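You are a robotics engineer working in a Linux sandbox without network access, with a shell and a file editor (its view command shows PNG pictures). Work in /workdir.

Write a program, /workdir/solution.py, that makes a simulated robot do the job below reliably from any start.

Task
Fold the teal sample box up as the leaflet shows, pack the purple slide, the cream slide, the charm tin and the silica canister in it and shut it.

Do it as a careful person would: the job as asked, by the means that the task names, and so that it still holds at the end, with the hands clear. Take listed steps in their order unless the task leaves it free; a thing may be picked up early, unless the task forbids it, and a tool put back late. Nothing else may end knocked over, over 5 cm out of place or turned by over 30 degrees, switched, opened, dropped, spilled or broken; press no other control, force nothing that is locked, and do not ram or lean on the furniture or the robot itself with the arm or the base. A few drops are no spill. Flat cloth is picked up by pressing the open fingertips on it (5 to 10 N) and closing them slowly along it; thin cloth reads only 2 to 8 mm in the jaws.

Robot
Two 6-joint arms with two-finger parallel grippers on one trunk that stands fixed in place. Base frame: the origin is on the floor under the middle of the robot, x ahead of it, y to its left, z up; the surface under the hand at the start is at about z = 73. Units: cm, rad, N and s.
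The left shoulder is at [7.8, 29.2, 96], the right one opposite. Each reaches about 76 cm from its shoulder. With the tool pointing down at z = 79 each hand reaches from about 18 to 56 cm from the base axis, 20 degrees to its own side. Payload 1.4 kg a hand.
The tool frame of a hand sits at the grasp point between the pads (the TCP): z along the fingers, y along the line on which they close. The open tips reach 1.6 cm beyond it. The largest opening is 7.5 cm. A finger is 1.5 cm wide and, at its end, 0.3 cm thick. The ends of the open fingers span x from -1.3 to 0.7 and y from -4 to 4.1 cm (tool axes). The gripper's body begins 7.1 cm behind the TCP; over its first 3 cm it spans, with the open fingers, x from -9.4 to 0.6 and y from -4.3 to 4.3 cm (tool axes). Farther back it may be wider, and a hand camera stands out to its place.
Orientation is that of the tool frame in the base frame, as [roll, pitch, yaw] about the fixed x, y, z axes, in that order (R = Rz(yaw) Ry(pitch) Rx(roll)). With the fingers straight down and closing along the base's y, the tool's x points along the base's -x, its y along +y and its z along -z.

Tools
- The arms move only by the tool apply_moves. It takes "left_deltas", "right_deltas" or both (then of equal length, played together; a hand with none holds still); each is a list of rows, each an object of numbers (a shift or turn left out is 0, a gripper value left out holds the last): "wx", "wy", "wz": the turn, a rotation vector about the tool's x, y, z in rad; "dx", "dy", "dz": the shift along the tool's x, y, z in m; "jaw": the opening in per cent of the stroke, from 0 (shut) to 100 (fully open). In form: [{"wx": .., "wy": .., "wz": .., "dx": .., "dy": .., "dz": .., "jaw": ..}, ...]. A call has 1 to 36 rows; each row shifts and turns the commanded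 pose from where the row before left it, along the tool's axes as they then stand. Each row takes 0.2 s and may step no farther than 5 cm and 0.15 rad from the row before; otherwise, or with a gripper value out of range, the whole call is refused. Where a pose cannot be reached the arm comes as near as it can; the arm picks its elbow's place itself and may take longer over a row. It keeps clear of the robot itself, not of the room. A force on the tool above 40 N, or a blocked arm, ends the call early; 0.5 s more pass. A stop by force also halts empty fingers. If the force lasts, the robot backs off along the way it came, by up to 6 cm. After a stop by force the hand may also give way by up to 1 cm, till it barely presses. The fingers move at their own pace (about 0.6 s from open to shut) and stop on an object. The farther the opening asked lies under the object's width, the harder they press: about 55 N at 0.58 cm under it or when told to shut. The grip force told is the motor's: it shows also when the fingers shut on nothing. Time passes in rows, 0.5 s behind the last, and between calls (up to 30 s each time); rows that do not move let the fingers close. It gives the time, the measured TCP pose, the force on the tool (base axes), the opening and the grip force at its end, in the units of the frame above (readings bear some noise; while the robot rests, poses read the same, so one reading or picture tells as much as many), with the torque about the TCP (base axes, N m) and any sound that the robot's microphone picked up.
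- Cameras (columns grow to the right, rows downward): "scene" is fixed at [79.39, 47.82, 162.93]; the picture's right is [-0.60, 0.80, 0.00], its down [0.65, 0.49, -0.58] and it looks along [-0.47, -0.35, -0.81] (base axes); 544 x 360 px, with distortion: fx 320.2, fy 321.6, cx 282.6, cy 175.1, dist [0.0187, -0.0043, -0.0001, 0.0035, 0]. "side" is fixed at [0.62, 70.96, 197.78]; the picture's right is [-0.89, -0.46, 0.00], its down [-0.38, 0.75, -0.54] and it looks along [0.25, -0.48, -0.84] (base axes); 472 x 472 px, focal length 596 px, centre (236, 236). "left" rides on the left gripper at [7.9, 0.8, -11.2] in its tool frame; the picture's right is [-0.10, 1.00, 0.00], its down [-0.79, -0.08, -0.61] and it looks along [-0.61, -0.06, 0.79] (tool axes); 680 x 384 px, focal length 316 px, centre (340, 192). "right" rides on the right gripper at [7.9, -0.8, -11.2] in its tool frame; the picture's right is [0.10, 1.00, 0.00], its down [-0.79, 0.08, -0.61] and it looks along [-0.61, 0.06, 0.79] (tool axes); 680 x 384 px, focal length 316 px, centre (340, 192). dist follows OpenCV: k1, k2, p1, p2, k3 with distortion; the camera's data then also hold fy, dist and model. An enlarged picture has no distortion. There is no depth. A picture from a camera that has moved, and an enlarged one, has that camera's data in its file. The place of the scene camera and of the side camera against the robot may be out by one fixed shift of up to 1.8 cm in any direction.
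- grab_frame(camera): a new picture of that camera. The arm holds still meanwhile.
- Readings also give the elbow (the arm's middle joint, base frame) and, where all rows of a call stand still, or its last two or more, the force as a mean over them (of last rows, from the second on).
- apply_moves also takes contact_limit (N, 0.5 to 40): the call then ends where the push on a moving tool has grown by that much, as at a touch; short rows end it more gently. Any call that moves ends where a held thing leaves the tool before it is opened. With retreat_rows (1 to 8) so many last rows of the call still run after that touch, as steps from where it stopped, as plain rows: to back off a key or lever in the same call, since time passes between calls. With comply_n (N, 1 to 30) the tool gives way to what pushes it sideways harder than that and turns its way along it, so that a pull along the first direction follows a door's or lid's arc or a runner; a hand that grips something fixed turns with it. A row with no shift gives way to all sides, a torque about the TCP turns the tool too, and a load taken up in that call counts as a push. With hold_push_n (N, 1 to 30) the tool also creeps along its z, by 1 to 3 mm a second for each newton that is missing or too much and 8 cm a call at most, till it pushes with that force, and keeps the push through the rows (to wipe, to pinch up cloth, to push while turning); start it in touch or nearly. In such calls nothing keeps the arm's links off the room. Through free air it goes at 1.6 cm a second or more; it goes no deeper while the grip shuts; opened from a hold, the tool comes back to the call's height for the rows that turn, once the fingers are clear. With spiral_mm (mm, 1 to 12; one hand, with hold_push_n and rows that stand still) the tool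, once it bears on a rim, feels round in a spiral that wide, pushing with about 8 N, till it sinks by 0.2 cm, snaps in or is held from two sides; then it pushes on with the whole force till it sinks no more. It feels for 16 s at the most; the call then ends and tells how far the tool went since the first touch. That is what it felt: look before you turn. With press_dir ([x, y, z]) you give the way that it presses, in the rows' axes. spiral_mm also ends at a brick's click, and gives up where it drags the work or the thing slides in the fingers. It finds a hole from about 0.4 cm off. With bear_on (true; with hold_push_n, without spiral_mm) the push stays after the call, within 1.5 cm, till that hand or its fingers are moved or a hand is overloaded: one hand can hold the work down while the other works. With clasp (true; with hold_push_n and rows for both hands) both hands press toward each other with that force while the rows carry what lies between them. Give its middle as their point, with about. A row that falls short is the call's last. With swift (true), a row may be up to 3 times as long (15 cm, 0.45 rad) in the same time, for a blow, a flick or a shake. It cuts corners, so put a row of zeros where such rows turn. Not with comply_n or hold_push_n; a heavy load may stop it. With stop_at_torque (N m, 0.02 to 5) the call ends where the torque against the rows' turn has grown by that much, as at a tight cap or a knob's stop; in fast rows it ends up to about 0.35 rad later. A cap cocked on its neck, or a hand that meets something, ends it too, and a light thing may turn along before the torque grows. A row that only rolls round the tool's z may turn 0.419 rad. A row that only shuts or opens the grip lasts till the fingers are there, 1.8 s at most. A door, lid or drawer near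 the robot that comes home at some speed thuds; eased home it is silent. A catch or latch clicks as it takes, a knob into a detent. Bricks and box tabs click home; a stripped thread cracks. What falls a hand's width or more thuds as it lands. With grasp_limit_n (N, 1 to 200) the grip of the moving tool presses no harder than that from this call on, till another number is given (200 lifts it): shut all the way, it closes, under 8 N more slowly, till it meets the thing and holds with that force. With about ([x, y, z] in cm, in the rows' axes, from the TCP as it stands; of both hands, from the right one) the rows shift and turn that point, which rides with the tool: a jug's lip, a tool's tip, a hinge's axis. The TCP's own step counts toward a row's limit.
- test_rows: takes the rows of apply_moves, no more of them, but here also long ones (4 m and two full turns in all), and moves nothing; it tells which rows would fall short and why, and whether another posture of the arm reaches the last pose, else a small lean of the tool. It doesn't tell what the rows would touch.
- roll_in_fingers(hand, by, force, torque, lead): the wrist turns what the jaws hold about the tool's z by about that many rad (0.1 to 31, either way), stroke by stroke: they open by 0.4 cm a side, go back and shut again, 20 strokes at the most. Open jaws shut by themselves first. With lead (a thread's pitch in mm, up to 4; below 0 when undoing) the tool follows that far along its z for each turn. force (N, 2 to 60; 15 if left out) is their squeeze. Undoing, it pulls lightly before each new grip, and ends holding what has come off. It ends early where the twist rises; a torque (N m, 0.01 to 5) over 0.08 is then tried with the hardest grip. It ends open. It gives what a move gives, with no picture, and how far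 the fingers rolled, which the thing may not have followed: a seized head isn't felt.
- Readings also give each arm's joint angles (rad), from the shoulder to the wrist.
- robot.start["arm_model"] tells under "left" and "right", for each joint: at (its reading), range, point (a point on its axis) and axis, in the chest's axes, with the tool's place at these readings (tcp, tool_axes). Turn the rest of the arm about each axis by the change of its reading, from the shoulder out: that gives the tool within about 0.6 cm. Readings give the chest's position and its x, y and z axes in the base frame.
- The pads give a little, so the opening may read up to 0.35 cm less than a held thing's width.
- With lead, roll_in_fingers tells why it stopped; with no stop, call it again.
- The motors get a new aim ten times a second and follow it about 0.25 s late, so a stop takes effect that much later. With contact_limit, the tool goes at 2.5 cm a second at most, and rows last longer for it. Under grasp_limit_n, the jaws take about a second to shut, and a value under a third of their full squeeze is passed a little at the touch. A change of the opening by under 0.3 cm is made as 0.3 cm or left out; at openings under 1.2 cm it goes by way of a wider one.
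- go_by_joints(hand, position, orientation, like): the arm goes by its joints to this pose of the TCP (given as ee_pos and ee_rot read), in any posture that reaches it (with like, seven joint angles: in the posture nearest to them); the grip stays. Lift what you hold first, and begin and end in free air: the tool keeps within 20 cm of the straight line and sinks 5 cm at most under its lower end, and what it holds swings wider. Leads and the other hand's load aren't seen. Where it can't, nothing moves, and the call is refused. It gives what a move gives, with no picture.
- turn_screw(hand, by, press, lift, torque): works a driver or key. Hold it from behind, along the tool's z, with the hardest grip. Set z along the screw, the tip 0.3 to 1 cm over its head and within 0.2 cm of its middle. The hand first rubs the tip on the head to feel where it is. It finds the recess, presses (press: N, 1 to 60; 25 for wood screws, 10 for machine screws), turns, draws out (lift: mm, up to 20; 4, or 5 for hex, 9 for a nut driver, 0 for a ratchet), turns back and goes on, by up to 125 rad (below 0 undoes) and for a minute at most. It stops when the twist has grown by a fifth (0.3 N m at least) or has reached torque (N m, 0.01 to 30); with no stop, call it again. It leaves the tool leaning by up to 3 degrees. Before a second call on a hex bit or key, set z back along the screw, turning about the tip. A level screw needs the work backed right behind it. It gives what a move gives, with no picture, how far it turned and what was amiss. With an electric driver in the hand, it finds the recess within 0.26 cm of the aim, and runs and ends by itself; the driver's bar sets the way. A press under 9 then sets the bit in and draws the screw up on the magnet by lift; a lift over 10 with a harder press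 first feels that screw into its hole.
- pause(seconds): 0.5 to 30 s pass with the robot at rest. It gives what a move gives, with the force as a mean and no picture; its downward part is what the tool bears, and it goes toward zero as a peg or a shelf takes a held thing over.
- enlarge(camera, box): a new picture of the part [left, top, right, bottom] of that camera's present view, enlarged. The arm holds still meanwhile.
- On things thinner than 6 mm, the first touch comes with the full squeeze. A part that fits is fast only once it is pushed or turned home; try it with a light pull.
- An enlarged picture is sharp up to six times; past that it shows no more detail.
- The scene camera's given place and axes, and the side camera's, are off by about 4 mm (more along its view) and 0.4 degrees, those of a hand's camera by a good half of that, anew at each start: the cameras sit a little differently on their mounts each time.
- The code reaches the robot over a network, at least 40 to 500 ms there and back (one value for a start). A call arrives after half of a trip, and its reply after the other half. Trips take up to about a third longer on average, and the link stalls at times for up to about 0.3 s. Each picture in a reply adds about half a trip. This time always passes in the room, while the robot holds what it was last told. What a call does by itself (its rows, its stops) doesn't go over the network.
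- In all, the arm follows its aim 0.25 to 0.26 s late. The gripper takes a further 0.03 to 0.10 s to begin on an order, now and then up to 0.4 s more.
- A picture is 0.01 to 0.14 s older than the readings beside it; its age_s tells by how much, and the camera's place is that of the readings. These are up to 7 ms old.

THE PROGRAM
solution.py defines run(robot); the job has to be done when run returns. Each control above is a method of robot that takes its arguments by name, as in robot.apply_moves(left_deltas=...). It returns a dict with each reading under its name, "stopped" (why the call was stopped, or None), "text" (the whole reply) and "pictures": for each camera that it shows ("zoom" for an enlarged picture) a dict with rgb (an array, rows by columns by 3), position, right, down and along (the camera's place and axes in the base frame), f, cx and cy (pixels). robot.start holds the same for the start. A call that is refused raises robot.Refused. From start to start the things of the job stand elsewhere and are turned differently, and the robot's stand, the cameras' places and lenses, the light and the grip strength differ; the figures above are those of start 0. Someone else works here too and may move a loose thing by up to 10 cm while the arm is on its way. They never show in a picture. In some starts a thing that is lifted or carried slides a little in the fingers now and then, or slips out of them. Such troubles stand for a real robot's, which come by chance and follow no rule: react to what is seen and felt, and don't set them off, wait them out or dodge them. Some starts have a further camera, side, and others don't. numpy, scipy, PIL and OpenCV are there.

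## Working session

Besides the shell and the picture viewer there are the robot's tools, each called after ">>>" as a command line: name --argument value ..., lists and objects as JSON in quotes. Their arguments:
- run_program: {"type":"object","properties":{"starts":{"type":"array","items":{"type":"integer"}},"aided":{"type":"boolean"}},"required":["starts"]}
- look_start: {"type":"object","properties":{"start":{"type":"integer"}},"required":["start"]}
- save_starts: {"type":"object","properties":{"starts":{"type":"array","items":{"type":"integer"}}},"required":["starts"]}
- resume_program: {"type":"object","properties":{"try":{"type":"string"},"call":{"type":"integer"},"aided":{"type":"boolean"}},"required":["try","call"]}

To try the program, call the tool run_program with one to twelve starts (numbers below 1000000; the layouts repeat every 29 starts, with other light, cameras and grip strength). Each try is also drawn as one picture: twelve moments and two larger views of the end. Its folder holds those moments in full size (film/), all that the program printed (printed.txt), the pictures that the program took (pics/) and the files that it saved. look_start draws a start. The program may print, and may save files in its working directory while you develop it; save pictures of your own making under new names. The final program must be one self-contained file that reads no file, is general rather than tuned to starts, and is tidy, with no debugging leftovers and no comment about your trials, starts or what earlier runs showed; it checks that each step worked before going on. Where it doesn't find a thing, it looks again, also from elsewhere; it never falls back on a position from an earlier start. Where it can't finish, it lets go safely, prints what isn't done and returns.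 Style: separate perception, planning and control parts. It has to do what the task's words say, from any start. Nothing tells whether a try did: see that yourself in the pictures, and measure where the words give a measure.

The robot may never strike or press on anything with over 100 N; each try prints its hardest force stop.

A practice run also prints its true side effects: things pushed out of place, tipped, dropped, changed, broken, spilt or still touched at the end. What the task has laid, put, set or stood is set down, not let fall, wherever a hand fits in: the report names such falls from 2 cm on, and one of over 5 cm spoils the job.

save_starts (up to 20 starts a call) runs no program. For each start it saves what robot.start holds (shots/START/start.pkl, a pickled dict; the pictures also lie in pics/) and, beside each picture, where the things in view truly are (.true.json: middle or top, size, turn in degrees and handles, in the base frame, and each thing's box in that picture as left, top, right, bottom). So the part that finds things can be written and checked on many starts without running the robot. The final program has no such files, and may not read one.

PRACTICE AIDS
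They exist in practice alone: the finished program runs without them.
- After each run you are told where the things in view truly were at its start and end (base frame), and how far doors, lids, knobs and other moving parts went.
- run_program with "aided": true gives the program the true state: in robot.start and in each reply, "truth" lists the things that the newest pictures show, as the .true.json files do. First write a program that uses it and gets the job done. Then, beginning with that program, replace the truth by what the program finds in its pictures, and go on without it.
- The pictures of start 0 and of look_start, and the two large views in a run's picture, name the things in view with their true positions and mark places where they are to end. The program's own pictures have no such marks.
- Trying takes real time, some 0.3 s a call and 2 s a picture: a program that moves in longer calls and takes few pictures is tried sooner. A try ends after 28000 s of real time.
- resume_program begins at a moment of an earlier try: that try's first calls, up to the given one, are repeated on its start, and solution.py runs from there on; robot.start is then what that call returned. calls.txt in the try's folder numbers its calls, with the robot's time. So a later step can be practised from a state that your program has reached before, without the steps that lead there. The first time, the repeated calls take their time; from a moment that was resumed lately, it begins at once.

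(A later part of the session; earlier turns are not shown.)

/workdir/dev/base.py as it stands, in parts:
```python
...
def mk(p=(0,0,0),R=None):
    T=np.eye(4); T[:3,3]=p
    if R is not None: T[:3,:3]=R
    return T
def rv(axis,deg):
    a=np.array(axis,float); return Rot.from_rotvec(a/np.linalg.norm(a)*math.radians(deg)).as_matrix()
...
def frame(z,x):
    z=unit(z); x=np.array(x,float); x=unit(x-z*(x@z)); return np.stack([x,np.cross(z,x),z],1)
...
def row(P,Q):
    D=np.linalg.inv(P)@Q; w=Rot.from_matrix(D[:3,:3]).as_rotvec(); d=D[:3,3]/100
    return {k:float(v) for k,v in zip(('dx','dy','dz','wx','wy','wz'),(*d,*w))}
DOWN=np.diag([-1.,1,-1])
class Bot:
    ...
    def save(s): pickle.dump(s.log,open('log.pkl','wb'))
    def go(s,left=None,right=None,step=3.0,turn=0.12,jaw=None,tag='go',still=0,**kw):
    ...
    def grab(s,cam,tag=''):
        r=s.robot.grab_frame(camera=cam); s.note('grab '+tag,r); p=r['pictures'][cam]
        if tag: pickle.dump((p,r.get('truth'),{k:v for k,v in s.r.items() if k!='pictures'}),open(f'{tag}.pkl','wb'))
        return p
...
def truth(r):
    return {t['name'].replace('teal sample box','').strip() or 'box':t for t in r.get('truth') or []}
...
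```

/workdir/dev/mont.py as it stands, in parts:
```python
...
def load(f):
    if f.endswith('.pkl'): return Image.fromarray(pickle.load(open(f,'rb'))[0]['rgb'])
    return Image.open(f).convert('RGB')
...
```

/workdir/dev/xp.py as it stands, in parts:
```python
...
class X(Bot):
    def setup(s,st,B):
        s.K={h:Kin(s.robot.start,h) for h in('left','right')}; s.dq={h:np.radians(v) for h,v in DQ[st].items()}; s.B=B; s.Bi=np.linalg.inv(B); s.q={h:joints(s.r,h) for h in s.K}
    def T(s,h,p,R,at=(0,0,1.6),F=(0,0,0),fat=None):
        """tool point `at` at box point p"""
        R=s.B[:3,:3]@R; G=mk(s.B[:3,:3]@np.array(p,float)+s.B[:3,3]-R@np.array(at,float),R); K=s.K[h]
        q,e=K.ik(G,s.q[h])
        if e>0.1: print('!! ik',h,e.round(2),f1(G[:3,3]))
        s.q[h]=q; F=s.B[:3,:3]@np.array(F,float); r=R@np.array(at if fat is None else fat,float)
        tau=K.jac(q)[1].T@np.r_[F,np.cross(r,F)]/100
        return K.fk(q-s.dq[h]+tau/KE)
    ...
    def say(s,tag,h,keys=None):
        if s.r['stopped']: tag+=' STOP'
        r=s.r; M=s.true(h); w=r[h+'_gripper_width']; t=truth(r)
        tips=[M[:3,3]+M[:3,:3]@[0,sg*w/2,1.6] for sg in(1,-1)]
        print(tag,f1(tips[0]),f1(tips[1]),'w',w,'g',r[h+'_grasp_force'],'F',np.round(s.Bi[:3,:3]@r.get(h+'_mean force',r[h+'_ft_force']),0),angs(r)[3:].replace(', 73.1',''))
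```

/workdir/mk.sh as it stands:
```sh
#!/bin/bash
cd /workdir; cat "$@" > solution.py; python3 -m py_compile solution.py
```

>>> run_program --starts '[4]' --aided true

```text
start 4: the program ran to its end; ended at 93 s after 27 calls; force stops 0; side effects: sample box is still touched; picture: runs/018_start4/film.png
truly, at the start (base frame, cm): teal sample box middle [41.2, 5.8, 73.1], turned -179.0 degrees; purple slide middle [29.1, 44.7, 75.2], turned -108.0 degrees; teal sample box inside top [41.2, 5.6, 73.3], turned -179.0 degrees; cream slide middle [52.5, 45.4, 75.2], turned 34.0 degrees; charm tin middle [26.9, -25.5, 74.1], turned 13.0 degrees; silica canister middle [43.0, -36.8, 74.5], turned 57.0 degrees; teal sample box inner wall middle [41.0, 22.9, 73.1], turned to -0.0 degrees (shut 90.0, open 0.0); teal sample box right front ear middle [27.5, 15.8, 73.1], turned to -0.0 degrees (shut 90.0, open 0.0); teal sample box wall top middle [41.0, 19.7, 73.1], turned to -0.0 degrees (shut 90.0, open 0.0); teal sample box front wall middle [41.1, 16.4, 73.1], turned to -0.0 degrees (shut 90.0, open 0.0); teal sample box right side middle [27.6, 5.6, 73.1], turned to 0.0 degrees (shut 90.0, open 0.0); teal sample box right back ear middle [27.8, -4.7, 73.1], turned to 0.0 degrees (shut 90.0, open 0.0); teal sample box right lid wing middle [29.1, -15.5, 73.1], turned to 0.0 degrees (shut 90.0, open 0.0); teal sample box left front ear middle [54.7, 16.2, 73.1], turned to -0.0 degrees (shut 90.0, open 0.0); teal sample box back wall middle [41.4, -4.8, 73.1], turned to -0.0 degrees (shut 90.0, open 0.0); teal sample box lid middle [41.5, -14.9, 73.1], turned to -0.0 degrees (shut 90.0, open 0.0)
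truly, at the end (base frame, cm): teal sample box middle [41.2, 5.5, 73.1], turned -177.0 degrees; purple slide middle [29.1, 44.7, 75.2], turned -108.0 degrees; teal sample box inside top [41.2, 5.3, 73.3], turned -177.0 degrees; cream slide middle [52.5, 45.4, 75.2], turned 34.0 degrees; charm tin middle [26.9, -25.5, 74.1], turned 13.0 degrees; silica canister middle [43.0, -36.8, 74.5], turned 57.0 degrees; teal sample box right side middle [27.6, 4.8, 73.8], turned to 13.0 degrees (shut 90.0, open 0.0); teal sample box right back ear middle [28.1, -5.4, 73.8], turned to 0.1 degrees (shut 90.0, open 0.0); teal sample box left side middle [54.8, 6.1, 73.2], turned to 0.1 degrees (shut 90.0, open 0.0); teal sample box left front ear middle [54.2, 16.4, 73.2], turned to 0.1 degrees (shut 90.0, open 0.0); teal sample box front wall middle [40.6, 16.1, 73.2], turned to 0.2 degrees (shut 90.0, open 0.0); teal sample box wall top middle [40.5, 19.4, 73.2], turned to -0.0 degrees (shut 90.0, open 0.0); teal sample box inner wall middle [40.3, 22.6, 73.2], turned to -0.0 degrees (shut 90.0, open 0.0); teal sample box back wall middle [41.7, -5.1, 73.1], turned to 0.0 degrees (shut 90.0, open 0.0); teal sample box right front ear middle [27.2, 15.1, 73.8], turned to -0.0 degrees (shut 90.0, open 0.0); teal sample box left back ear middle [55.2, -4.1, 73.2], turned to 0.0 degrees (shut 90.0, open 0.0)
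truly, parts that move: teal sample box inner wall turns from 90 (shut) to 0 (open) degrees: -0 at the start, -0 to -0 on the way, -0 at the end; teal sample box right front ear turns from 90 (shut) to 0 (open) degrees: -0 at the start, -0 to -0 on the way, -0 at the end; teal sample box wall top turns from 90 (shut) to 0 (open) degrees: -0 at the start, -0 to -0 on the way, -0 at the end; teal sample box front wall turns from 90 (shut) to 0 (open) degrees: -0 at the start, -0 to 0.2 on the way, 0.2 at the end; teal sample box right side turns from 90 (shut) to 0 (open) degrees: 0 at the start, 0 to 35.7 on the way, 13 at the end; teal sample box right back ear turns from 90 (shut) to 0 (open) degrees: 0 at the start, 0 to 0.1 on the way, 0.1 at the end; teal sample box right lid wing turns from 90 (shut) to 0 (open) degrees: 0 at the start, 0 to 0 on the way, 0 at the end; teal sample box left front ear turns from 90 (shut) to 0 (open) degrees: -0 at the start, -0 to 0.1 on the way, 0.1 at the end
close [17.11 5.40 -0.24] [10.55 5.39 -0.12] w 6.56 g 5.2 F [ 0. -1. 20.] [40.9, 5.8] -179.0 t0 
rot5 [16.83 5.34 0.60] [11.13 5.32 -0.03] w 5.73 g 13.1 F [-0. -1. 17.] [40.9, 5.8] -179.0 t0 RS=8
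rot33 [15.55 5.40 3.04] [10.88 5.38 -0.02] w 5.58 g 3.0 F [ 3. -0. 20.] [40.9, 5.8] -179.0 t0 RS=36
open [16.97 5.07 4.93] [10.82 5.11 0.66] w 7.49 g 0.2 F [-2. -1. -2.] [40.9, 5.8] -179.0 t0 RS=12
hold [17.12 4.56 0.84] [9.69 4.58 1.75] w 7.49 g 0.2 F [-0. -0.  1.] [40.9, 5.8] -179.0 t0 RS=12
a10 [16.35 4.75 0.55] [8.92 4.78 1.53] w 7.5 g 0.3 F [5. 2. 1.] [41.0, 5.7] -179.0 t0 RS=10
a50 [15.18 5.41 3.21] [7.72 5.39 3.98] w 7.5 g 0.4 F [ 2.  1. -3.] [41.2, 5.5] -177.0 t0 RS=34
p60 [12.95 4.45 4.57] [5.53 4.46 5.62] w 7.49 g 0.0 F [ 1.  0. -1.] [41.2, 5.5] -177.0 t0 RS=13
 rel [16.80 4.71 1.86] [9.37 4.71 2.80] w 7.49 g 0.1 F [-1.  0.  1.] [41.2, 5.5] -177.0 t0 RS=13
p90 [9.58 4.50 5.80] [2.20 4.53 7.04] w 7.49 g 0.0 F [3. 3. 1.] [41.2, 5.5] -177.0 t0 RS=13
 rel [17.02 4.95 2.83] [9.58 4.94 3.70] w 7.49 g 0.1 F [-1. -1. -1.] [41.2, 5.5] -177.0 t0 RS=13
p90 [9.62 4.50 5.77] [2.23 4.57 7.01] w 7.49 g 0.1 F [3. 3. 1.] [41.2, 5.5] -177.0 t0 RS=13
 rel [16.99 4.78 2.91] [9.56 4.75 3.81] w 7.49 g 0.0 F [-2. -3. -1.] [41.2, 5.5] -177.0 t0 RS=13
p110 [7.49 4.43 4.72] [0.13 4.52 6.11] w 7.49 g 0.0 F [2. 2. 0.] [41.2, 5.5] -177.0 t0 RS=13
wait [7.46 4.40 4.69] [0.10 4.49 6.08] w 7.49 g 0.0 F [1. 1. 0.] [41.2, 5.5] -177.0 t0 RS=13
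 rel [17.13 4.93 2.93] [9.70 4.89 3.83] w 7.49 g 0.0 F [-2. -2. -1.] [41.2, 5.5] -177.0 t0 RS=13
p120 [6.72 4.26 4.86] [-0.64 4.33 6.22] w 7.49 g 0.1 F [3. 2. 0.] [41.2, 5.5] -177.0 t0 RS=13
 rel [17.20 4.83 2.82] [9.76 4.78 3.69] w 7.49 g 0.0 F [-2. -2. -2.] [41.2, 5.5] -177.0 t0 RS=13
p130 [5.54 4.37 4.81] [-1.82 4.45 6.22] w 7.49 g 0.1 F [3. 2. 0.] [41.2, 5.5] -177.0 t0 RS=13
 rel [16.89 4.81 2.91] [9.45 4.76 3.78] w 7.49 g 0.1 F [-1. -1. -1.] [41.2, 5.5] -177.0 t0 RS=13
wait [16.90 4.82 2.97] [9.46 4.77 3.85] w 7.49 g 0.1 F [-1. -1. -1.] [41.2, 5.5] -177.0 t0 RS=13
```

```bash
cd /workdir && cat > dev/x5.py <<'EOF'
def run(robot):
    b=X(robot); b.setup(4,mk([41.2,5.8,73.0],rv([0,0,1],-179))); h='right'
    R0=rv([-1,0,0],28)@frame([0,0,-1],[0,1,0]); RHO=42
    def S(w,a,z=0.25,P=0,x=10.0,share=0): return b.T(h,[x,0,z],rv([0,-1,0],a)@R0,at=(0.3,-w/2,1.6),F=(0,0,-P),fat=(0.3,-w/2+share*w,1.6))
    ang=lambda: truth(b.r)['right side']['now']
    b.go(left=mk([30,40,96],DOWN),right=S(7.5,0,3),jaw={'left':0,'right':100},still=2); b.grab('scene')
    b.go(right=[S(7.5,-2,0.3),S(7.5,-2,0.25,6,share=.5),S(7.5,-2,0.25,12,share=.5),S(7.5,-2,0.25,18,share=.2)],step=1,still=2)
    b.go(right=S(6.6,-2,0.25,18,share=.2),jaw=0,still=10,grasp_limit_n=7); b.say('close',h)
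    b.go(right=[S(6.2,a,0.25,18) for a in(-2,0,2,5)],still=1,turn=0.02); b.say('rot5',h)
    b.go(right=[S(6.0,a,0.25,18) for a in(10,20,30,RHO)],still=1,turn=0.04); b.say('rot',h)
    for k in range(5):
        b.go(right=[S(7,RHO,0.25,10),S(7.5,RHO,1)],jaw=100,still=2); b.say('  open',h); th=ang()
        w=5.9*math.cos(math.radians(th))+0.7
        b.go(right=[S(7.5,3,1),S(min(7.5,w+1),3,1)],jaw=min(100,(w+1)/.075),still=1)
        if th>55: break
        b.go(right=[S(w+1,3,0.25,6),S(w+1,3,0.25,16)],step=1,still=1)
        b.go(right=S(w,3,0.25,16),jaw=0,still=10); b.say('close',h)
        b.go(right=[S(w,a,0.25,16) for a in(10,20,30,RHO)],still=1,turn=0.06); b.say('rot',h)
    def G(a): return b.T(h,[10.65,0,0.12],rv([0,-1,0],a)@R0,at=(0.3,0,2.2))
    for a in(0,20,30,40):
        b.go(right=G(0),still=1); b.go(right=G(0),jaw=0,still=8,grasp_limit_n=15)
        b.go(right=G(a),still=2); b.say(f'g{a}',h)
        if a==30: b.r=robot.pause(seconds=20); b.say('wait',h)
        b.go(right=G(max(0,a-24))); b.go(right=G(max(0,a-24)),jaw=70,still=3); b.say('  open',h)
    b.r=robot.pause(seconds=20); b.say('wait',h)
    b.grab(h,'a1'); b.grab('scene','a2')
    b.save()
EOF
./mk.sh dev/base.py dev/kin.py dev/xp.py dev/x5.py
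```

```text
(no output)
```

>>> run_program --starts '[4]' --aided true

```text
start 4: the program ran to its end; ended at 160 s after 55 calls; force stops 0; side effects: sample box is still touched; sample box right side is still touched; picture: runs/019_start4/film.png
truly, at the start (base frame, cm): teal sample box middle [41.2, 5.8, 73.1], turned -179.0 degrees; purple slide middle [29.1, 44.7, 75.2], turned -108.0 degrees; teal sample box inside top [41.2, 5.6, 73.3], turned -179.0 degrees; cream slide middle [52.5, 45.4, 75.2], turned 34.0 degrees; charm tin middle [26.9, -25.5, 74.1], turned 13.0 degrees; silica canister middle [43.0, -36.8, 74.5], turned 57.0 degrees; teal sample box inner wall middle [41.0, 22.9, 73.1], turned to -0.0 degrees (shut 90.0, open 0.0); teal sample box right front ear middle [27.5, 15.8, 73.1], turned to -0.0 degrees (shut 90.0, open 0.0); teal sample box wall top middle [41.0, 19.7, 73.1], turned to -0.0 degrees (shut 90.0, open 0.0); teal sample box front wall middle [41.1, 16.4, 73.1], turned to -0.0 degrees (shut 90.0, open 0.0); teal sample box right side middle [27.6, 5.6, 73.1], turned to 0.0 degrees (shut 90.0, open 0.0); teal sample box right back ear middle [27.8, -4.7, 73.1], turned to 0.0 degrees (shut 90.0, open 0.0); teal sample box right lid wing middle [29.1, -15.5, 73.1], turned to 0.0 degrees (shut 90.0, open 0.0); teal sample box left front ear middle [54.7, 16.2, 73.1], turned to -0.0 degrees (shut 90.0, open 0.0); teal sample box back wall middle [41.4, -4.8, 73.1], turned to -0.0 degrees (shut 90.0, open 0.0); teal sample box lid middle [41.5, -14.9, 73.1], turned to -0.0 degrees (shut 90.0, open 0.0)
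truly, at the end (base frame, cm): teal sample box middle [41.5, 9.1, 73.1], turned -179.0 degrees; purple slide middle [29.1, 44.7, 75.2], turned -108.0 degrees; teal sample box inside top [41.5, 8.9, 73.3], turned -179.0 degrees; cream slide middle [52.5, 45.4, 75.2], turned 34.0 degrees; charm tin middle [26.9, -25.5, 74.1], turned 13.0 degrees; silica canister middle [43.0, -36.8, 74.5], turned 57.0 degrees; teal sample box right side middle [30.0, 8.9, 76.0], turned to 72.6 degrees (shut 90.0, open 0.0); teal sample box right back ear middle [30.2, -1.4, 76.0], turned to 0.1 degrees (shut 90.0, open 0.0); teal sample box back wall middle [41.7, -1.6, 73.1], turned to 0.0 degrees (shut 90.0, open 0.0); teal sample box right front ear middle [29.9, 19.2, 76.0], turned to -0.0 degrees (shut 90.0, open 0.0); teal sample box right lid wing middle [29.4, -12.2, 73.2], turned to 0.1 degrees (shut 90.0, open 0.0); teal sample box front wall middle [41.4, 19.7, 73.2], turned to 0.0 degrees (shut 90.0, open 0.0); teal sample box lid middle [41.8, -11.7, 73.1], turned to -0.0 degrees (shut 90.0, open 0.0); teal sample box wall top middle [41.3, 23.0, 73.2], turned to -0.1 degrees (shut 90.0, open 0.0); teal sample box inner wall middle [41.3, 26.2, 73.2], turned to -0.0 degrees (shut 90.0, open 0.0); teal sample box left side middle [55.2, 9.3, 73.2], turned to 0.2 degrees (shut 90.0, open 0.0)
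truly, parts that move: teal sample box inner wall turns from 90 (shut) to 0 (open) degrees: -0 at the start, -0 to -0 on the way, -0 at the end; teal sample box right front ear turns from 90 (shut) to 0 (open) degrees: -0 at the start, -0 to -0 on the way, -0 at the end; teal sample box wall top turns from 90 (shut) to 0 (open) degrees: -0 at the start, -0.1 to -0 on the way, -0.1 at the end; teal sample box front wall turns from 90 (shut) to 0 (open) degrees: -0 at the start, -0 to 0.2 on the way, 0 at the end; teal sample box right side turns from 90 (shut) to 0 (open) degrees: 0 at the start, 0 to 127 on the way, 72.6 at the end; teal sample box right back ear turns from 90 (shut) to 0 (open) degrees: 0 at the start, 0 to 0.1 on the way, 0.1 at the end; teal sample box right lid wing turns from 90 (shut) to 0 (open) degrees: 0 at the start, 0 to 0.1 on the way, 0.1 at the end; teal sample box left front ear turns from 90 (shut) to 0 (open) degrees: -0 at the start, -0 to -0 on the way, -0 at the end
[ 3.  0. 20.] [41.1, 5.8] -179.0 t0 RS=43
  open [16.07 -0.04 5.87] [10.66 0.04 0.67] w 7.5 g 0.2 F [ 1.  1. -1.] [41.2, 5.8] -179.0 t0 RS=17
close [16.75 0.85 0.40] [10.66 0.89 -0.01] w 6.1 g 6.2 F [ 2.  1. 18.] [41.0, 5.8] -179.0 t0 RS=17
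rot [14.60 0.86 3.68] [10.50 0.93 0.11] w 5.44 g 8.3 F [ 2.  2. 17.] [41.2, 5.7] -179.0 t0 RS=55
  open [15.87 0.17 5.75] [10.42 0.30 0.59] w 7.5 g 0.1 F [-0.  0. -1.] [41.2, 5.7] -179.0 t0 RS=23
close [16.43 0.79 0.48] [10.71 0.85 0.10] w 5.73 g 9.2 F [ 1.  0. 17.] [41.1, 5.7] -179.0 t0 RS=24
rot [14.49 0.88 3.54] [10.49 0.94 0.06] w 5.3 g 5.2 F [ 2.  2. 17.] [41.2, 5.7] -179.0 t0 RS=62
  open [15.87 0.21 5.72] [10.45 0.36 0.56] w 7.49 g 0.1 F [-0. -0. -1.] [41.2, 5.7] -179.0 t0 RS=28
close [16.21 0.74 0.44] [10.83 0.78 0.06] w 5.39 g 6.1 F [ 1.  1. 18.] [41.1, 5.7] -179.0 t0 RS=28
rot [14.37 0.75 3.49] [10.59 0.81 0.13] w 5.06 g 6.5 F [ 3.  1. 17.] [41.1, 5.7] -179.0 t0 RS=68
  open [15.78 0.08 5.63] [10.32 0.19 0.54] w 7.46 g 0.0 F [-3. -1. -1.] [41.1, 5.7] -179.0 t0 RS=32
close [16.24 0.75 0.43] [10.83 0.81 0.09] w 5.42 g 8.0 F [ 0.  0. 17.] [41.0, 5.7] -179.0 t0 RS=32
rot [14.19 0.82 3.35] [10.66 0.86 0.26] w 4.69 g 10.1 F [ 2.  4. 17.] [41.1, 5.7] -179.0 t0 RS=73
  open [15.83 -0.05 5.84] [10.34 0.06 0.74] w 7.49 g 0.0 F [-3. -1. -2.] [41.2, 5.7] -179.0 t0 RS=35
close [15.98 0.73 0.41] [10.93 0.77 0.06] w 5.06 g 7.6 F [ 1.  0. 17.] [41.1, 5.7] -179.0 t0 RS=35
rot [13.97 0.77 3.29] [10.58 0.80 0.29] w 4.53 g 10.1 F [ 3.  4. 18.] [41.1, 5.7] -179.0 t0 RS=76
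g0 [11.17 -0.71 2.12] [9.14 -0.71 2.16] w 2.03 g 9.5 F [1. 1. 6.] [43.9, 6.2] 179.0 t0 RS=58
  open [12.93 -0.13 1.21] [7.69 -0.11 1.31] w 5.25 g 0.2 F [-0.  0.  1.] [45.0, 6.3, 73.2] 178.0 t0 RS=38
g20 [10.14 -0.73 3.27] [7.98 -0.72 2.60] w 2.26 g 10.7 F [2. 4. 8.] [45.0, 6.9] 178.0 t0 RS=66
  open [13.11 -0.16 1.12] [7.85 -0.15 1.17] w 5.26 g 0.1 F [0. 0. 2.] [45.0, 6.9] 178.0 t0 RS=38
g30 [9.78 -0.72 3.65] [7.70 -0.72 2.58] w 2.34 g 11.9 F [-0.  2.  8.] [44.9, 7.7] 178.0 t0 RS=76
wait [9.76 -0.73 3.65] [7.68 -0.73 2.58] w 2.34 g 11.5 F [-2.  1.  8.] [44.8, 7.8] 178.0 t0 RS=76
  open [12.92 -0.12 1.54] [7.73 -0.09 1.03] w 5.22 g 0.1 F [-0.  0.  2.] [44.9, 7.8] 178.0 t0 RS=43
g40 [9.77 -0.52 1.73] [9.57 -0.53 1.56] w 0.26 g 17.7 F [3. 2. 3.] [41.1, 9.3] -179.0 t0 RS=127
  open [13.10 -0.16 1.95] [8.01 -0.18 0.46] w 5.3 g 0.2 F [-0. -0.  1.] [41.5, 9.1] -179.0 t0 RS=73
wait [13.10 -0.16 1.95] [8.01 -0.18 0.46] w 5.3 g 0.5 F [0. 0. 1.] [41.5, 9.1] -179.0 t0 RS=73
```

```bash
cd /workdir
tail -5 runs/019_start4/calls.txt; cat > dev/x6.py <<'EOF'
def run(robot):
    st=pickle.load(open('/workdir/shots/4/start.pkl','rb')); st.pop('pictures'); 
    r=robot.pause(seconds=0.5); robot.start.update(r); robot.start['arm_model']=st['arm_model']
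    b=X(robot); b.setup(4,mk([41.5,9.1,73.0],rv([0,0,1],-179))); h='right'
    R0=rv([-1,0,0],28)@frame([0,0,-1],[0,1,0])
    def G(a,z=0,F=0): return b.T(h,[10.65,0,0.25+z],rv([0,-1,0],a)@R0,at=(0.3,-1.0,1.6),F=(0,0,-F))
    b.go(right=G(0,1),jaw=100); b.grab('scene')
    b.go(right=G(0,0.3),jaw=30,still=4,grasp_limit_n=200); b.say('g',h)
    for a in(10,20,30,42):
        b.go(right=G(a,0.3),still=3); b.say(f'g{a}',h)
    for i in range(8):
        b.r=robot.pause(seconds=30); b.say('wait',h)
    for a in(30,20,10,0):
        b.go(right=G(a,0.3),still=3); b.say(f'g{a}',h)
    b.go(right=G(0,0.3),jaw=100,still=3); b.say('open',h)
    for i in range(2):
        b.r=robot.pause(seconds=30); b.say('wait',h)
EOF
./mk.sh dev/base.py dev/kin.py dev/xp.py dev/x6.py
```

```text
51 137.9 s apply_moves
52 139.6 s apply_moves
53 160.2 s pause
54 160.3 s grab_frame
55 160.4 s grab_frame
```

>>> resume_program --try "019_start4" --call 52 --aided true

```text
start 4: the program ran to its end; ended at 464 s after 23 calls; force stops 0; side effects: sample box is still touched; picture: runs/020_start4/film.png
truly, at the start (base frame, cm): teal sample box middle [41.2, 5.8, 73.1], turned -179.0 degrees; purple slide middle [29.1, 44.7, 75.2], turned -108.0 degrees; teal sample box inside top [41.2, 5.6, 73.3], turned -179.0 degrees; cream slide middle [52.5, 45.4, 75.2], turned 34.0 degrees; charm tin middle [26.9, -25.5, 74.1], turned 13.0 degrees; silica canister middle [43.0, -36.8, 74.5], turned 57.0 degrees; teal sample box inner wall middle [41.0, 22.9, 73.1], turned to -0.0 degrees (shut 90.0, open 0.0); teal sample box right front ear middle [27.5, 15.8, 73.1], turned to -0.0 degrees (shut 90.0, open 0.0); teal sample box wall top middle [41.0, 19.7, 73.1],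 turned to -0.0 degrees (shut 90.0, open 0.0); teal sample box front wall middle [41.1, 16.4, 73.1], turned to -0.0 degrees (shut 90.0, open 0.0); teal sample box right side middle [27.6, 5.6, 73.1], turned to 0.0 degrees (shut 90.0, open 0.0); teal sample box right back ear middle [27.8, -4.7, 73.1], turned to 0.0 degrees (shut 90.0, open 0.0); teal sample box right lid wing middle [29.1, -15.5, 73.1], turned to 0.0 degrees (shut 90.0, open 0.0); teal sample box left front ear middle [54.7, 16.2, 73.1], turned to -0.0 degrees (shut 90.0, open 0.0); teal sample box back wall middle [41.4, -4.8, 73.1], turned to -0.0 degrees (shut 90.0, open 0.0); teal sample box lid middle [41.5, -14.9, 73.1], turned to -0.0 degrees (shut 90.0, open 0.0)
truly, at the end (base frame, cm): teal sample box middle [42.6, 9.9, 73.1], turned 178.0 degrees; purple slide middle [29.1, 44.7, 75.2], turned -108.0 degrees; teal sample box inside top [42.6, 9.8, 73.3], turned 178.0 degrees; cream slide middle [52.5, 45.4, 75.2], turned 34.0 degrees; charm tin middle [26.9, -25.5, 74.1], turned 13.0 degrees; silica canister middle [43.0, -36.8, 74.5], turned 57.0 degrees; teal sample box right side middle [30.7, 10.3, 75.8], turned to 64.5 degrees (shut 90.0, open 0.0); teal sample box right back ear middle [30.4, 0.0, 75.8], turned to 0.0 degrees (shut 90.0, open 0.0); teal sample box right front ear middle [31.0, 20.5, 75.8], turned to -0.0 degrees (shut 90.0, open 0.0); teal sample box back wall middle [42.3, -0.7, 73.1], turned to 0.0 degrees (shut 90.0, open 0.0); teal sample box front wall middle [42.9, 20.5, 73.2], turned to 0.0 degrees (shut 90.0, open 0.0); teal sample box right lid wing middle [29.6, -10.8, 73.2], turned to 0.0 degrees (shut 90.0, open 0.0); teal sample box wall top middle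 [43.0, 23.8, 73.2], turned to -0.0 degrees (shut 90.0, open 0.0); teal sample box lid middle [42.1, -10.8, 73.1], turned to -0.0 degrees (shut 90.0, open 0.0); teal sample box inner wall middle [43.1, 27.1, 73.1], turned to 0.0 degrees (shut 90.0, open 0.0); teal sample box left side middle [56.2, 9.5, 73.2], turned to 0.1 degrees (shut 90.0, open 0.0)
truly, parts that move: teal sample box inner wall turns from 90 (shut) to 0 (open) degrees: -0 at the start, -0 to -0 on the way, 0 at the end; teal sample box right front ear turns from 90 (shut) to 0 (open) degrees: -0 at the start, -0 to -0 on the way, -0 at the end; teal sample box wall top turns from 90 (shut) to 0 (open) degrees: -0 at the start, -0.1 to -0 on the way, -0 at the end; teal sample box front wall turns from 90 (shut) to 0 (open) degrees: -0 at the start, -0 to 0.2 on the way, 0 at the end; teal sample box right side turns from 90 (shut) to 0 (open) degrees: 0 at the start, 0 to 127 on the way, 64.5 at the end; teal sample box right back ear turns from 90 (shut) to 0 (open) degrees: 0 at the start, 0 to 0.1 on the way, 0 at the end; teal sample box right lid wing turns from 90 (shut) to 0 (open) degrees: 0 at the start, 0 to 0.1 on the way, 0 at the end; teal sample box left front ear turns from 90 (shut) to 0 (open) degrees: -0 at the start, -0 to -0 on the way, -0 at the end
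g [12.50 -0.21 0.53] [10.29 -0.22 0.55] w 2.21 g 0.1 F [0. 0. 1.] [41.9, 9.8] 180.0 t0 RS=67
g10 [12.34 -0.25 0.90] [10.16 -0.26 0.57] w 2.21 g 0.4 F [2. 1. 1.] [41.9, 9.8] 180.0 t0 RS=76
g20 [12.24 -0.25 1.21] [10.14 -0.24 0.50] w 2.22 g 0.5 F [2. 2. 1.] [41.8, 9.9, 73.2] 179.0 t0 RS=86
g30 [12.15 -0.25 1.56] [10.21 -0.25 0.50] w 2.22 g 0.8 F [3. 2. 1.] [41.8, 9.9] 179.0 t0 RS=95
g42 [11.88 -0.20 1.95] [10.20 -0.20 0.50] w 2.22 g 1.5 F [4. 3. 1.] [41.9, 10.0] 179.0 t0 RS=107
wait [11.88 -0.18 1.94] [10.20 -0.17 0.48] w 2.22 g 1.1 F [2. 1. 2.] [41.9, 10.0] 179.0 t0 RS=107
wait [11.86 -0.20 1.98] [10.18 -0.20 0.53] w 2.22 g 0.8 F [1. 1. 1.] [41.9, 10.0] 179.0 t0 RS=107
wait [11.84 -0.24 1.98] [10.16 -0.24 0.53] w 2.22 g 0.5 F [1. 0. 2.] [41.9, 10.0] 179.0 t0 RS=107
wait [11.87 -0.21 1.99] [10.19 -0.21 0.54] w 2.22 g 1.5 F [1. 0. 1.] [41.9, 10.0] 179.0 t0 RS=107
wait [11.88 -0.23 2.02] [10.21 -0.23 0.56] w 2.22 g 1.2 F [0. 0. 1.] [41.9, 10.0] 179.0 t0 RS=107
wait [11.86 -0.25 2.03] [10.19 -0.25 0.58] w 2.22 g 0.7 F [0. 0. 1.] [41.9, 10.0] 179.0 t0 RS=107
wait [11.91 -0.25 1.97] [10.24 -0.24 0.51] w 2.22 g 1.1 F [ 0. -0.  1.] [41.9, 10.0] 179.0 t0 RS=107
wait [11.83 -0.20 1.97] [10.16 -0.19 0.51] w 2.22 g 0.9 F [ 0. -0.  1.] [41.9, 10.0] 179.0 t0 RS=107
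g30 [12.14 -0.44 1.66] [10.21 -0.45 0.57] w 2.22 g 0.7 F [-3. -2.  0.] [41.9, 10.0] 179.0 t0 RS=97
g20 [12.35 -0.50 1.25] [10.27 -0.50 0.51] w 2.21 g 0.8 F [-2. -2.  0.] [41.9, 10.0] 179.0 t0 RS=87
g10 [12.51 -0.53 0.84] [10.33 -0.54 0.46] w 2.21 g 0.2 F [-2. -2.  0.] [41.9, 10.0] 179.0 t0 RS=78
g0 [12.49 -0.54 0.48] [10.28 -0.56 0.49] w 2.21 g 0.6 F [-1. -2.  0.] [41.9, 10.0] 179.0 t0 RS=68
open [15.38 -0.42 0.44] [7.88 -0.46 0.46] w 7.5 g 0.0 F [-1. -1.  0.] [42.6, 9.9] 178.0 t0 RS=65
wait [15.34 -0.41 0.41] [7.84 -0.45 0.45] w 7.5 g 0.1 F [-0. -1.  1.] [42.6, 9.9] 178.0 t0 RS=64
wait [15.36 -0.38 0.41] [7.86 -0.42 0.45] w 7.5 g 0.1 F [-0. -1.  1.] [42.6, 9.9] 178.0 t0 RS=64
```

```bash
cd /workdir
cat > dev/x7.py <<'EOF'
import time
def run(robot):
    b=Bot(robot); out=open('out.txt','w')
    def test(L=None,R=None):
        a={}
        for h,ps in(('left',L),('right',R)):
            if ps: seq=[b.cmd[h]]+ps; a[h+'_deltas']=[row(x,y) for x,y in zip(seq,seq[1:])]
        t=time.time()
        try: r=robot.test_rows(**a)
        except robot.Refused as e: print('refused',e,file=out); return
        print({k:v for k,v in r.items() if k!='text'},r['text'],round(time.time()-t,2),file=out)
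    def P(x,y,z,lean,xd): R=frame(lean,xd); return mk(np.array([x,y,z])-R[:,2]*1.6,R)
    b.go(left=mk([30,45,96],DOWN),right=mk([30,-45,96],DOWN))
    test(R=[P(x,0,73.3,[0,0,-1],[0,-1,0]) for x in(30,26,24,22,20,18,16,30)])
    for lean in(0,0.3,0.6):
        test(L=[P(40,d,73.3,[0,-lean,-1],[-1,1,0]) for d in(15,12,10,8,7,6,5,4,3,2)],R=[P(40,-d,73.3,[0,lean,-1],[-1,-1,0]) for d in(15,12,10,8,7,6,5,4,3,2)])
    test(L=[P(40,15,73.3,[0,0,-1],[-1,1,0])])
    out.close()
EOF
./mk.sh dev/base.py dev/kin.py dev/x7.py
```

```text
(no output)
```

>>> run_program --starts '[4]' --aided true

```text
start 4: the program ran to its end; ended at 4 s after 6 calls; force stops 0; side effects: none; picture: runs/021_start4/film.png
truly, at the start (base frame, cm): teal sample box middle [41.2, 5.8, 73.1], turned -179.0 degrees; purple slide middle [29.1, 44.7, 75.2], turned -108.0 degrees; teal sample box inside top [41.2, 5.6, 73.3], turned -179.0 degrees; cream slide middle [52.5, 45.4, 75.2], turned 34.0 degrees; charm tin middle [26.9, -25.5, 74.1], turned 13.0 degrees; silica canister middle [43.0, -36.8, 74.5], turned 57.0 degrees; teal sample box inner wall middle [41.0, 22.9, 73.1], turned to -0.0 degrees (shut 90.0, open 0.0); teal sample box right front ear middle [27.5, 15.8, 73.1], turned to -0.0 degrees (shut 90.0, open 0.0); teal sample box wall top middle [41.0, 19.7, 73.1], turned to -0.0 degrees (shut 90.0, open 0.0); teal sample box front wall middle [41.1, 16.4, 73.1], turned to -0.0 degrees (shut 90.0, open 0.0); teal sample box right side middle [27.6, 5.6, 73.1], turned to 0.0 degrees (shut 90.0, open 0.0); teal sample box right back ear middle [27.8, -4.7, 73.1], turned to 0.0 degrees (shut 90.0, open 0.0); teal sample box right lid wing middle [29.1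, -15.5, 73.1], turned to 0.0 degrees (shut 90.0, open 0.0); teal sample box left front ear middle [54.7, 16.2, 73.1], turned to -0.0 degrees (shut 90.0, open 0.0); teal sample box back wall middle [41.4, -4.8, 73.1], turned to -0.0 degrees (shut 90.0, open 0.0); teal sample box lid middle [41.5, -14.9, 73.1], turned to -0.0 degrees (shut 90.0, open 0.0)
truly, at the end (base frame, cm): teal sample box middle [41.2, 5.8, 73.1], turned -179.0 degrees; purple slide middle [29.1, 44.7, 75.2], turned -108.0 degrees; teal sample box inside top [41.2, 5.6, 73.3], turned -179.0 degrees; cream slide middle [52.5, 45.4, 75.2], turned 34.0 degrees; charm tin middle [26.9, -25.5, 74.1], turned 13.0 degrees; silica canister middle [43.0, -36.8, 74.5], turned 57.0 degrees; teal sample box inner wall middle [41.0, 22.9, 73.1], turned to -0.0 degrees (shut 90.0, open 0.0); teal sample box lid flap middle [41.7, -24.6, 73.1], turned to -0.0 degrees (shut 90.0, open 0.0); teal sample box wall top middle [41.0, 19.7, 73.1], turned to -0.0 degrees (shut 90.0, open 0.0); teal sample box right front ear middle [27.5, 15.8, 73.1], turned to -0.0 degrees (shut 90.0, open 0.0); teal sample box right lid wing middle [29.1, -15.5, 73.1], turned to 0.0 degrees (shut 90.0, open 0.0); teal sample box front wall middle [41.1, 16.4, 73.1], turned to -0.0 degrees (shut 90.0, open 0.0); gift tray middle [40.0, 75.0, 74.1], turned -90.0 degrees; teal sample box lid middle [41.5, -14.9, 73.1], turned to -0.0 degrees (shut 90.0, open 0.0); folded teal t-shirt middle [46.3, 74.9, 74.4], turned -91.0 degrees; teal sample box left front ear middle [54.7, 16.2, 73.1], turned to -0.0 degrees (shut 90.0, open 0.0)
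truly, parts that move: teal sample box inner wall turns from 90 (shut) to 0 (open) degrees: -0 at the start, -0 to -0 on the way, -0 at the end; teal sample box right front ear turns from 90 (shut) to 0 (open) degrees: -0 at the start, -0 to -0 on the way, -0 at the end; teal sample box wall top turns from 90 (shut) to 0 (open) degrees: -0 at the start, -0 to -0 on the way, -0 at the end; teal sample box front wall turns from 90 (shut) to 0 (open) degrees: -0 at the start, -0 to -0 on the way, -0 at the end; teal sample box right side turns from 90 (shut) to 0 (open) degrees: 0 at the start, 0 to 0 on the way, 0 at the end; teal sample box right back ear turns from 90 (shut) to 0 (open) degrees: 0 at the start, 0 to 0 on the way, 0 at the end; teal sample box right lid wing turns from 90 (shut) to 0 (open) degrees: 0 at the start, 0 to 0 on the way, 0 at the end; teal sample box left front ear turns from 90 (shut) to 0 (open) degrees: -0 at the start, -0 to -0 on the way, -0 at the end
```

```bash
cd /workdir && cat runs/021_start4/out.txt | cut -c1-900; cat runs/021_start4/calls.txt
```

```text
{'stopped': None, 'right hand would fall short': "row 4, 5, 6, 7, 8 (row 4: the arm would meet the robot's body; short by 0.8 cm and 0.0 rad; another posture of the arm reaches the last pose)", 'truth': [{'name': 'teal sample box', 'centre': [41.2, 5.8, 73.1], 'size': [21.3, 15.3, 0.3], 'yaw': -179.0, 'tilt': 0, 'foot_top_z': [73.0, 73.3]}, {'name': 'purple slide', 'centre': [29.1, 44.7, 75.2], 'size': [5.3, 13.4, 4.4], 'yaw': -108.0, 'tilt': 0, 'foot_top_z': [73.0, 77.4]}, {'name': 'teal sample box inside', 'top': [41.2, 5.6, 73.3], 'size': [18.6, 11.6], 'yaw': -179.0}, {'name': 'cream slide', 'centre': [52.5, 45.4, 75.2], 'size': [5.3, 13.4, 4.4], 'yaw': 34.0, 'tilt': 0, 'foot_top_z':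 [73.0, 77.4]}, {'name': 'charm tin', 'centre': [26.9, -25.5, 74.1], 'size': [3.5, 3.5, 2.2], 'yaw': 13.0, 'tilt': 0, 'foot_top_z': [73.0, 75.2]}, {'name': 'silica canister', 'centre': [43.0, -36.8, 74.5],
{'stopped': None, 'left hand would fall short': 'row 3, 4 (row 3: the arm would meet the other arm; short by 1.0 cm and 0.0 rad; another posture of the arm reaches the last pose)', 'right hand would fall short': 'row 4 (row 4: the arm would meet the other arm; short by 1.1 cm and 0.0 rad; another posture of the arm reaches the last pose)', 'truth': [{'name': 'teal sample box', 'centre': [41.2, 5.8, 73.1], 'size': [21.3, 15.3, 0.3], 'yaw': -179.0, 'tilt': 0, 'foot_top_z': [73.0, 73.3]}, {'name': 'purple slide', 'centre': [29.1, 44.7, 75.2], 'size': [5.3, 13.4, 4.4], 'yaw': -108.0, 'tilt': 0, 'foot_top_z': [73.0, 77.4]}, {'name': 'teal sample box inside', 'top': [41.2, 5.6, 73.3], 'size': [18.6, 11.6], 'yaw': -179.0}, {'name': 'cream slide', 'centre': [52.5, 45.4, 75.2], 'size': [5.3, 13.4, 4.4], 'yaw': 34.0, 'tilt': 0, 'foot_top_z': [73.0, 77.4]}, {'name': 'charm tin', 'centre': [26.9, -2
right hand would fall short: row 4 (row 4: the arm would meet the other arm; short by 1.1 cm and 0.0 rad; another posture of the arm reaches the last pose) 0.17
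{'stopped': None, 'every row is in reach': '', 'truth': [{'name': 'teal sample box', 'centre': [41.2, 5.8, 73.1], 'size': [21.3, 15.3, 0.3], 'yaw': -179.0, 'tilt': 0, 'foot_top_z': [73.0, 73.3]}, {'name': 'purple slide', 'centre': [29.1, 44.7, 75.2], 'size': [5.3, 13.4, 4.4], 'yaw': -108.0, 'tilt': 0, 'foot_top_z': [73.0, 77.4]}, {'name': 'teal sample box inside', 'top': [41.2, 5.6, 73.3], 'size': [18.6, 11.6], 'yaw': -179.0}, {'name': 'cream slide', 'centre': [52.5, 45.4, 75.2], 'size': [5.3, 13.4, 4.4], 'yaw': 34.0, 'tilt': 0, 'foot_top_z': [73.0, 77.4]}, {'name': 'charm tin', 'centre': [26.9, -25.5, 74.1], 'size': [3.5, 3.5, 2.2], 'yaw': 13.0, 'tilt': 0, 'foot_top_z': [73.0, 75.2]}, {'name': 'silica canister', 'centre': [43.0, -36.8, 74.5], 'size': [2.4, 2.4, 3.0], 'yaw': 57.0, 'tilt': 0, 'foot_top_z': [73.0, 76.0]}, {'name': 'teal sample box inner wall', 'centre': [41.0, 22.9, 73.1],
{'stopped': None, 'every row is in reach': '', 'truth': [{'name': 'teal sample box', 'centre': [41.2, 5.8, 73.1], 'size': [21.3, 15.3, 0.3], 'yaw': -179.0, 'tilt': 0, 'foot_top_z': [73.0, 73.3]}, {'name': 'purple slide', 'centre': [29.1, 44.7, 75.2], 'size': [5.3, 13.4, 4.4], 'yaw': -108.0, 'tilt': 0, 'foot_top_z': [73.0, 77.4]}, {'name': 'teal sample box inside', 'top': [41.2, 5.6, 73.3], 'size': [18.6, 11.6], 'yaw': -179.0}, {'name': 'cream slide', 'centre': [52.5, 45.4, 75.2], 'size': [5.3, 13.4, 4.4], 'yaw': 34.0, 'tilt': 0, 'foot_top_z': [73.0, 77.4]}, {'name': 'charm tin', 'centre': [26.9, -25.5, 74.1], 'size': [3.5, 3.5, 2.2], 'yaw': 13.0, 'tilt': 0, 'foot_top_z': [73.0, 75.2]}, {'name': 'silica canister', 'centre': [43.0, -36.8, 74.5], 'size': [2.4, 2.4, 3.0], 'yaw': 57.0, 'tilt': 0, 'foot_top_z': [73.0, 76.0]}, {'name': 'teal sample box inner wall', 'centre': [41.0, 22.9, 73.1],
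{'stopped': None, 'every row is in reach': '', 'truth': [{'name': 'teal sample box', 'centre': [41.2, 5.8, 73.1], 'size': [21.3, 15.3, 0.3], 'yaw': -179.0, 'tilt': 0, 'foot_top_z': [73.0, 73.3]}, {'name': 'purple slide', 'centre': [29.1, 44.7, 75.2], 'size': [5.3, 13.4, 4.4], 'yaw': -108.0, 'tilt': 0, 'foot_top_z': [73.0, 77.4]}, {'name': 'teal sample box inside', 'top': [41.2, 5.6, 73.3], 'size': [18.6, 11.6], 'yaw': -179.0}, {'name': 'cream slide', 'centre': [52.5, 45.4, 75.2], 'size': [5.3, 13.4, 4.4], 'yaw': 34.0, 'tilt': 0, 'foot_top_z': [73.0, 77.4]}, {'name': 'charm tin', 'centre': [26.9, -25.5, 74.1], 'size': [3.5, 3.5, 2.2], 'yaw': 13.0, 'tilt': 0, 'foot_top_z': [73.0, 75.2]}, {'name': 'silica canister', 'centre': [43.0, -36.8, 74.5], 'size': [2.4, 2.4, 3.0], 'yaw': 57.0, 'tilt': 0, 'foot_top_z': [73.0, 76.0]}, {'name': 'teal sample box inner wall', 'centre': [41.0, 22.9, 73.1],
1 3.2 s apply_moves
2 3.3 s test_rows
3 3.3 s test_rows
4 3.4 s test_rows
5 3.5 s test_rows
6 3.5 s test_rows
```

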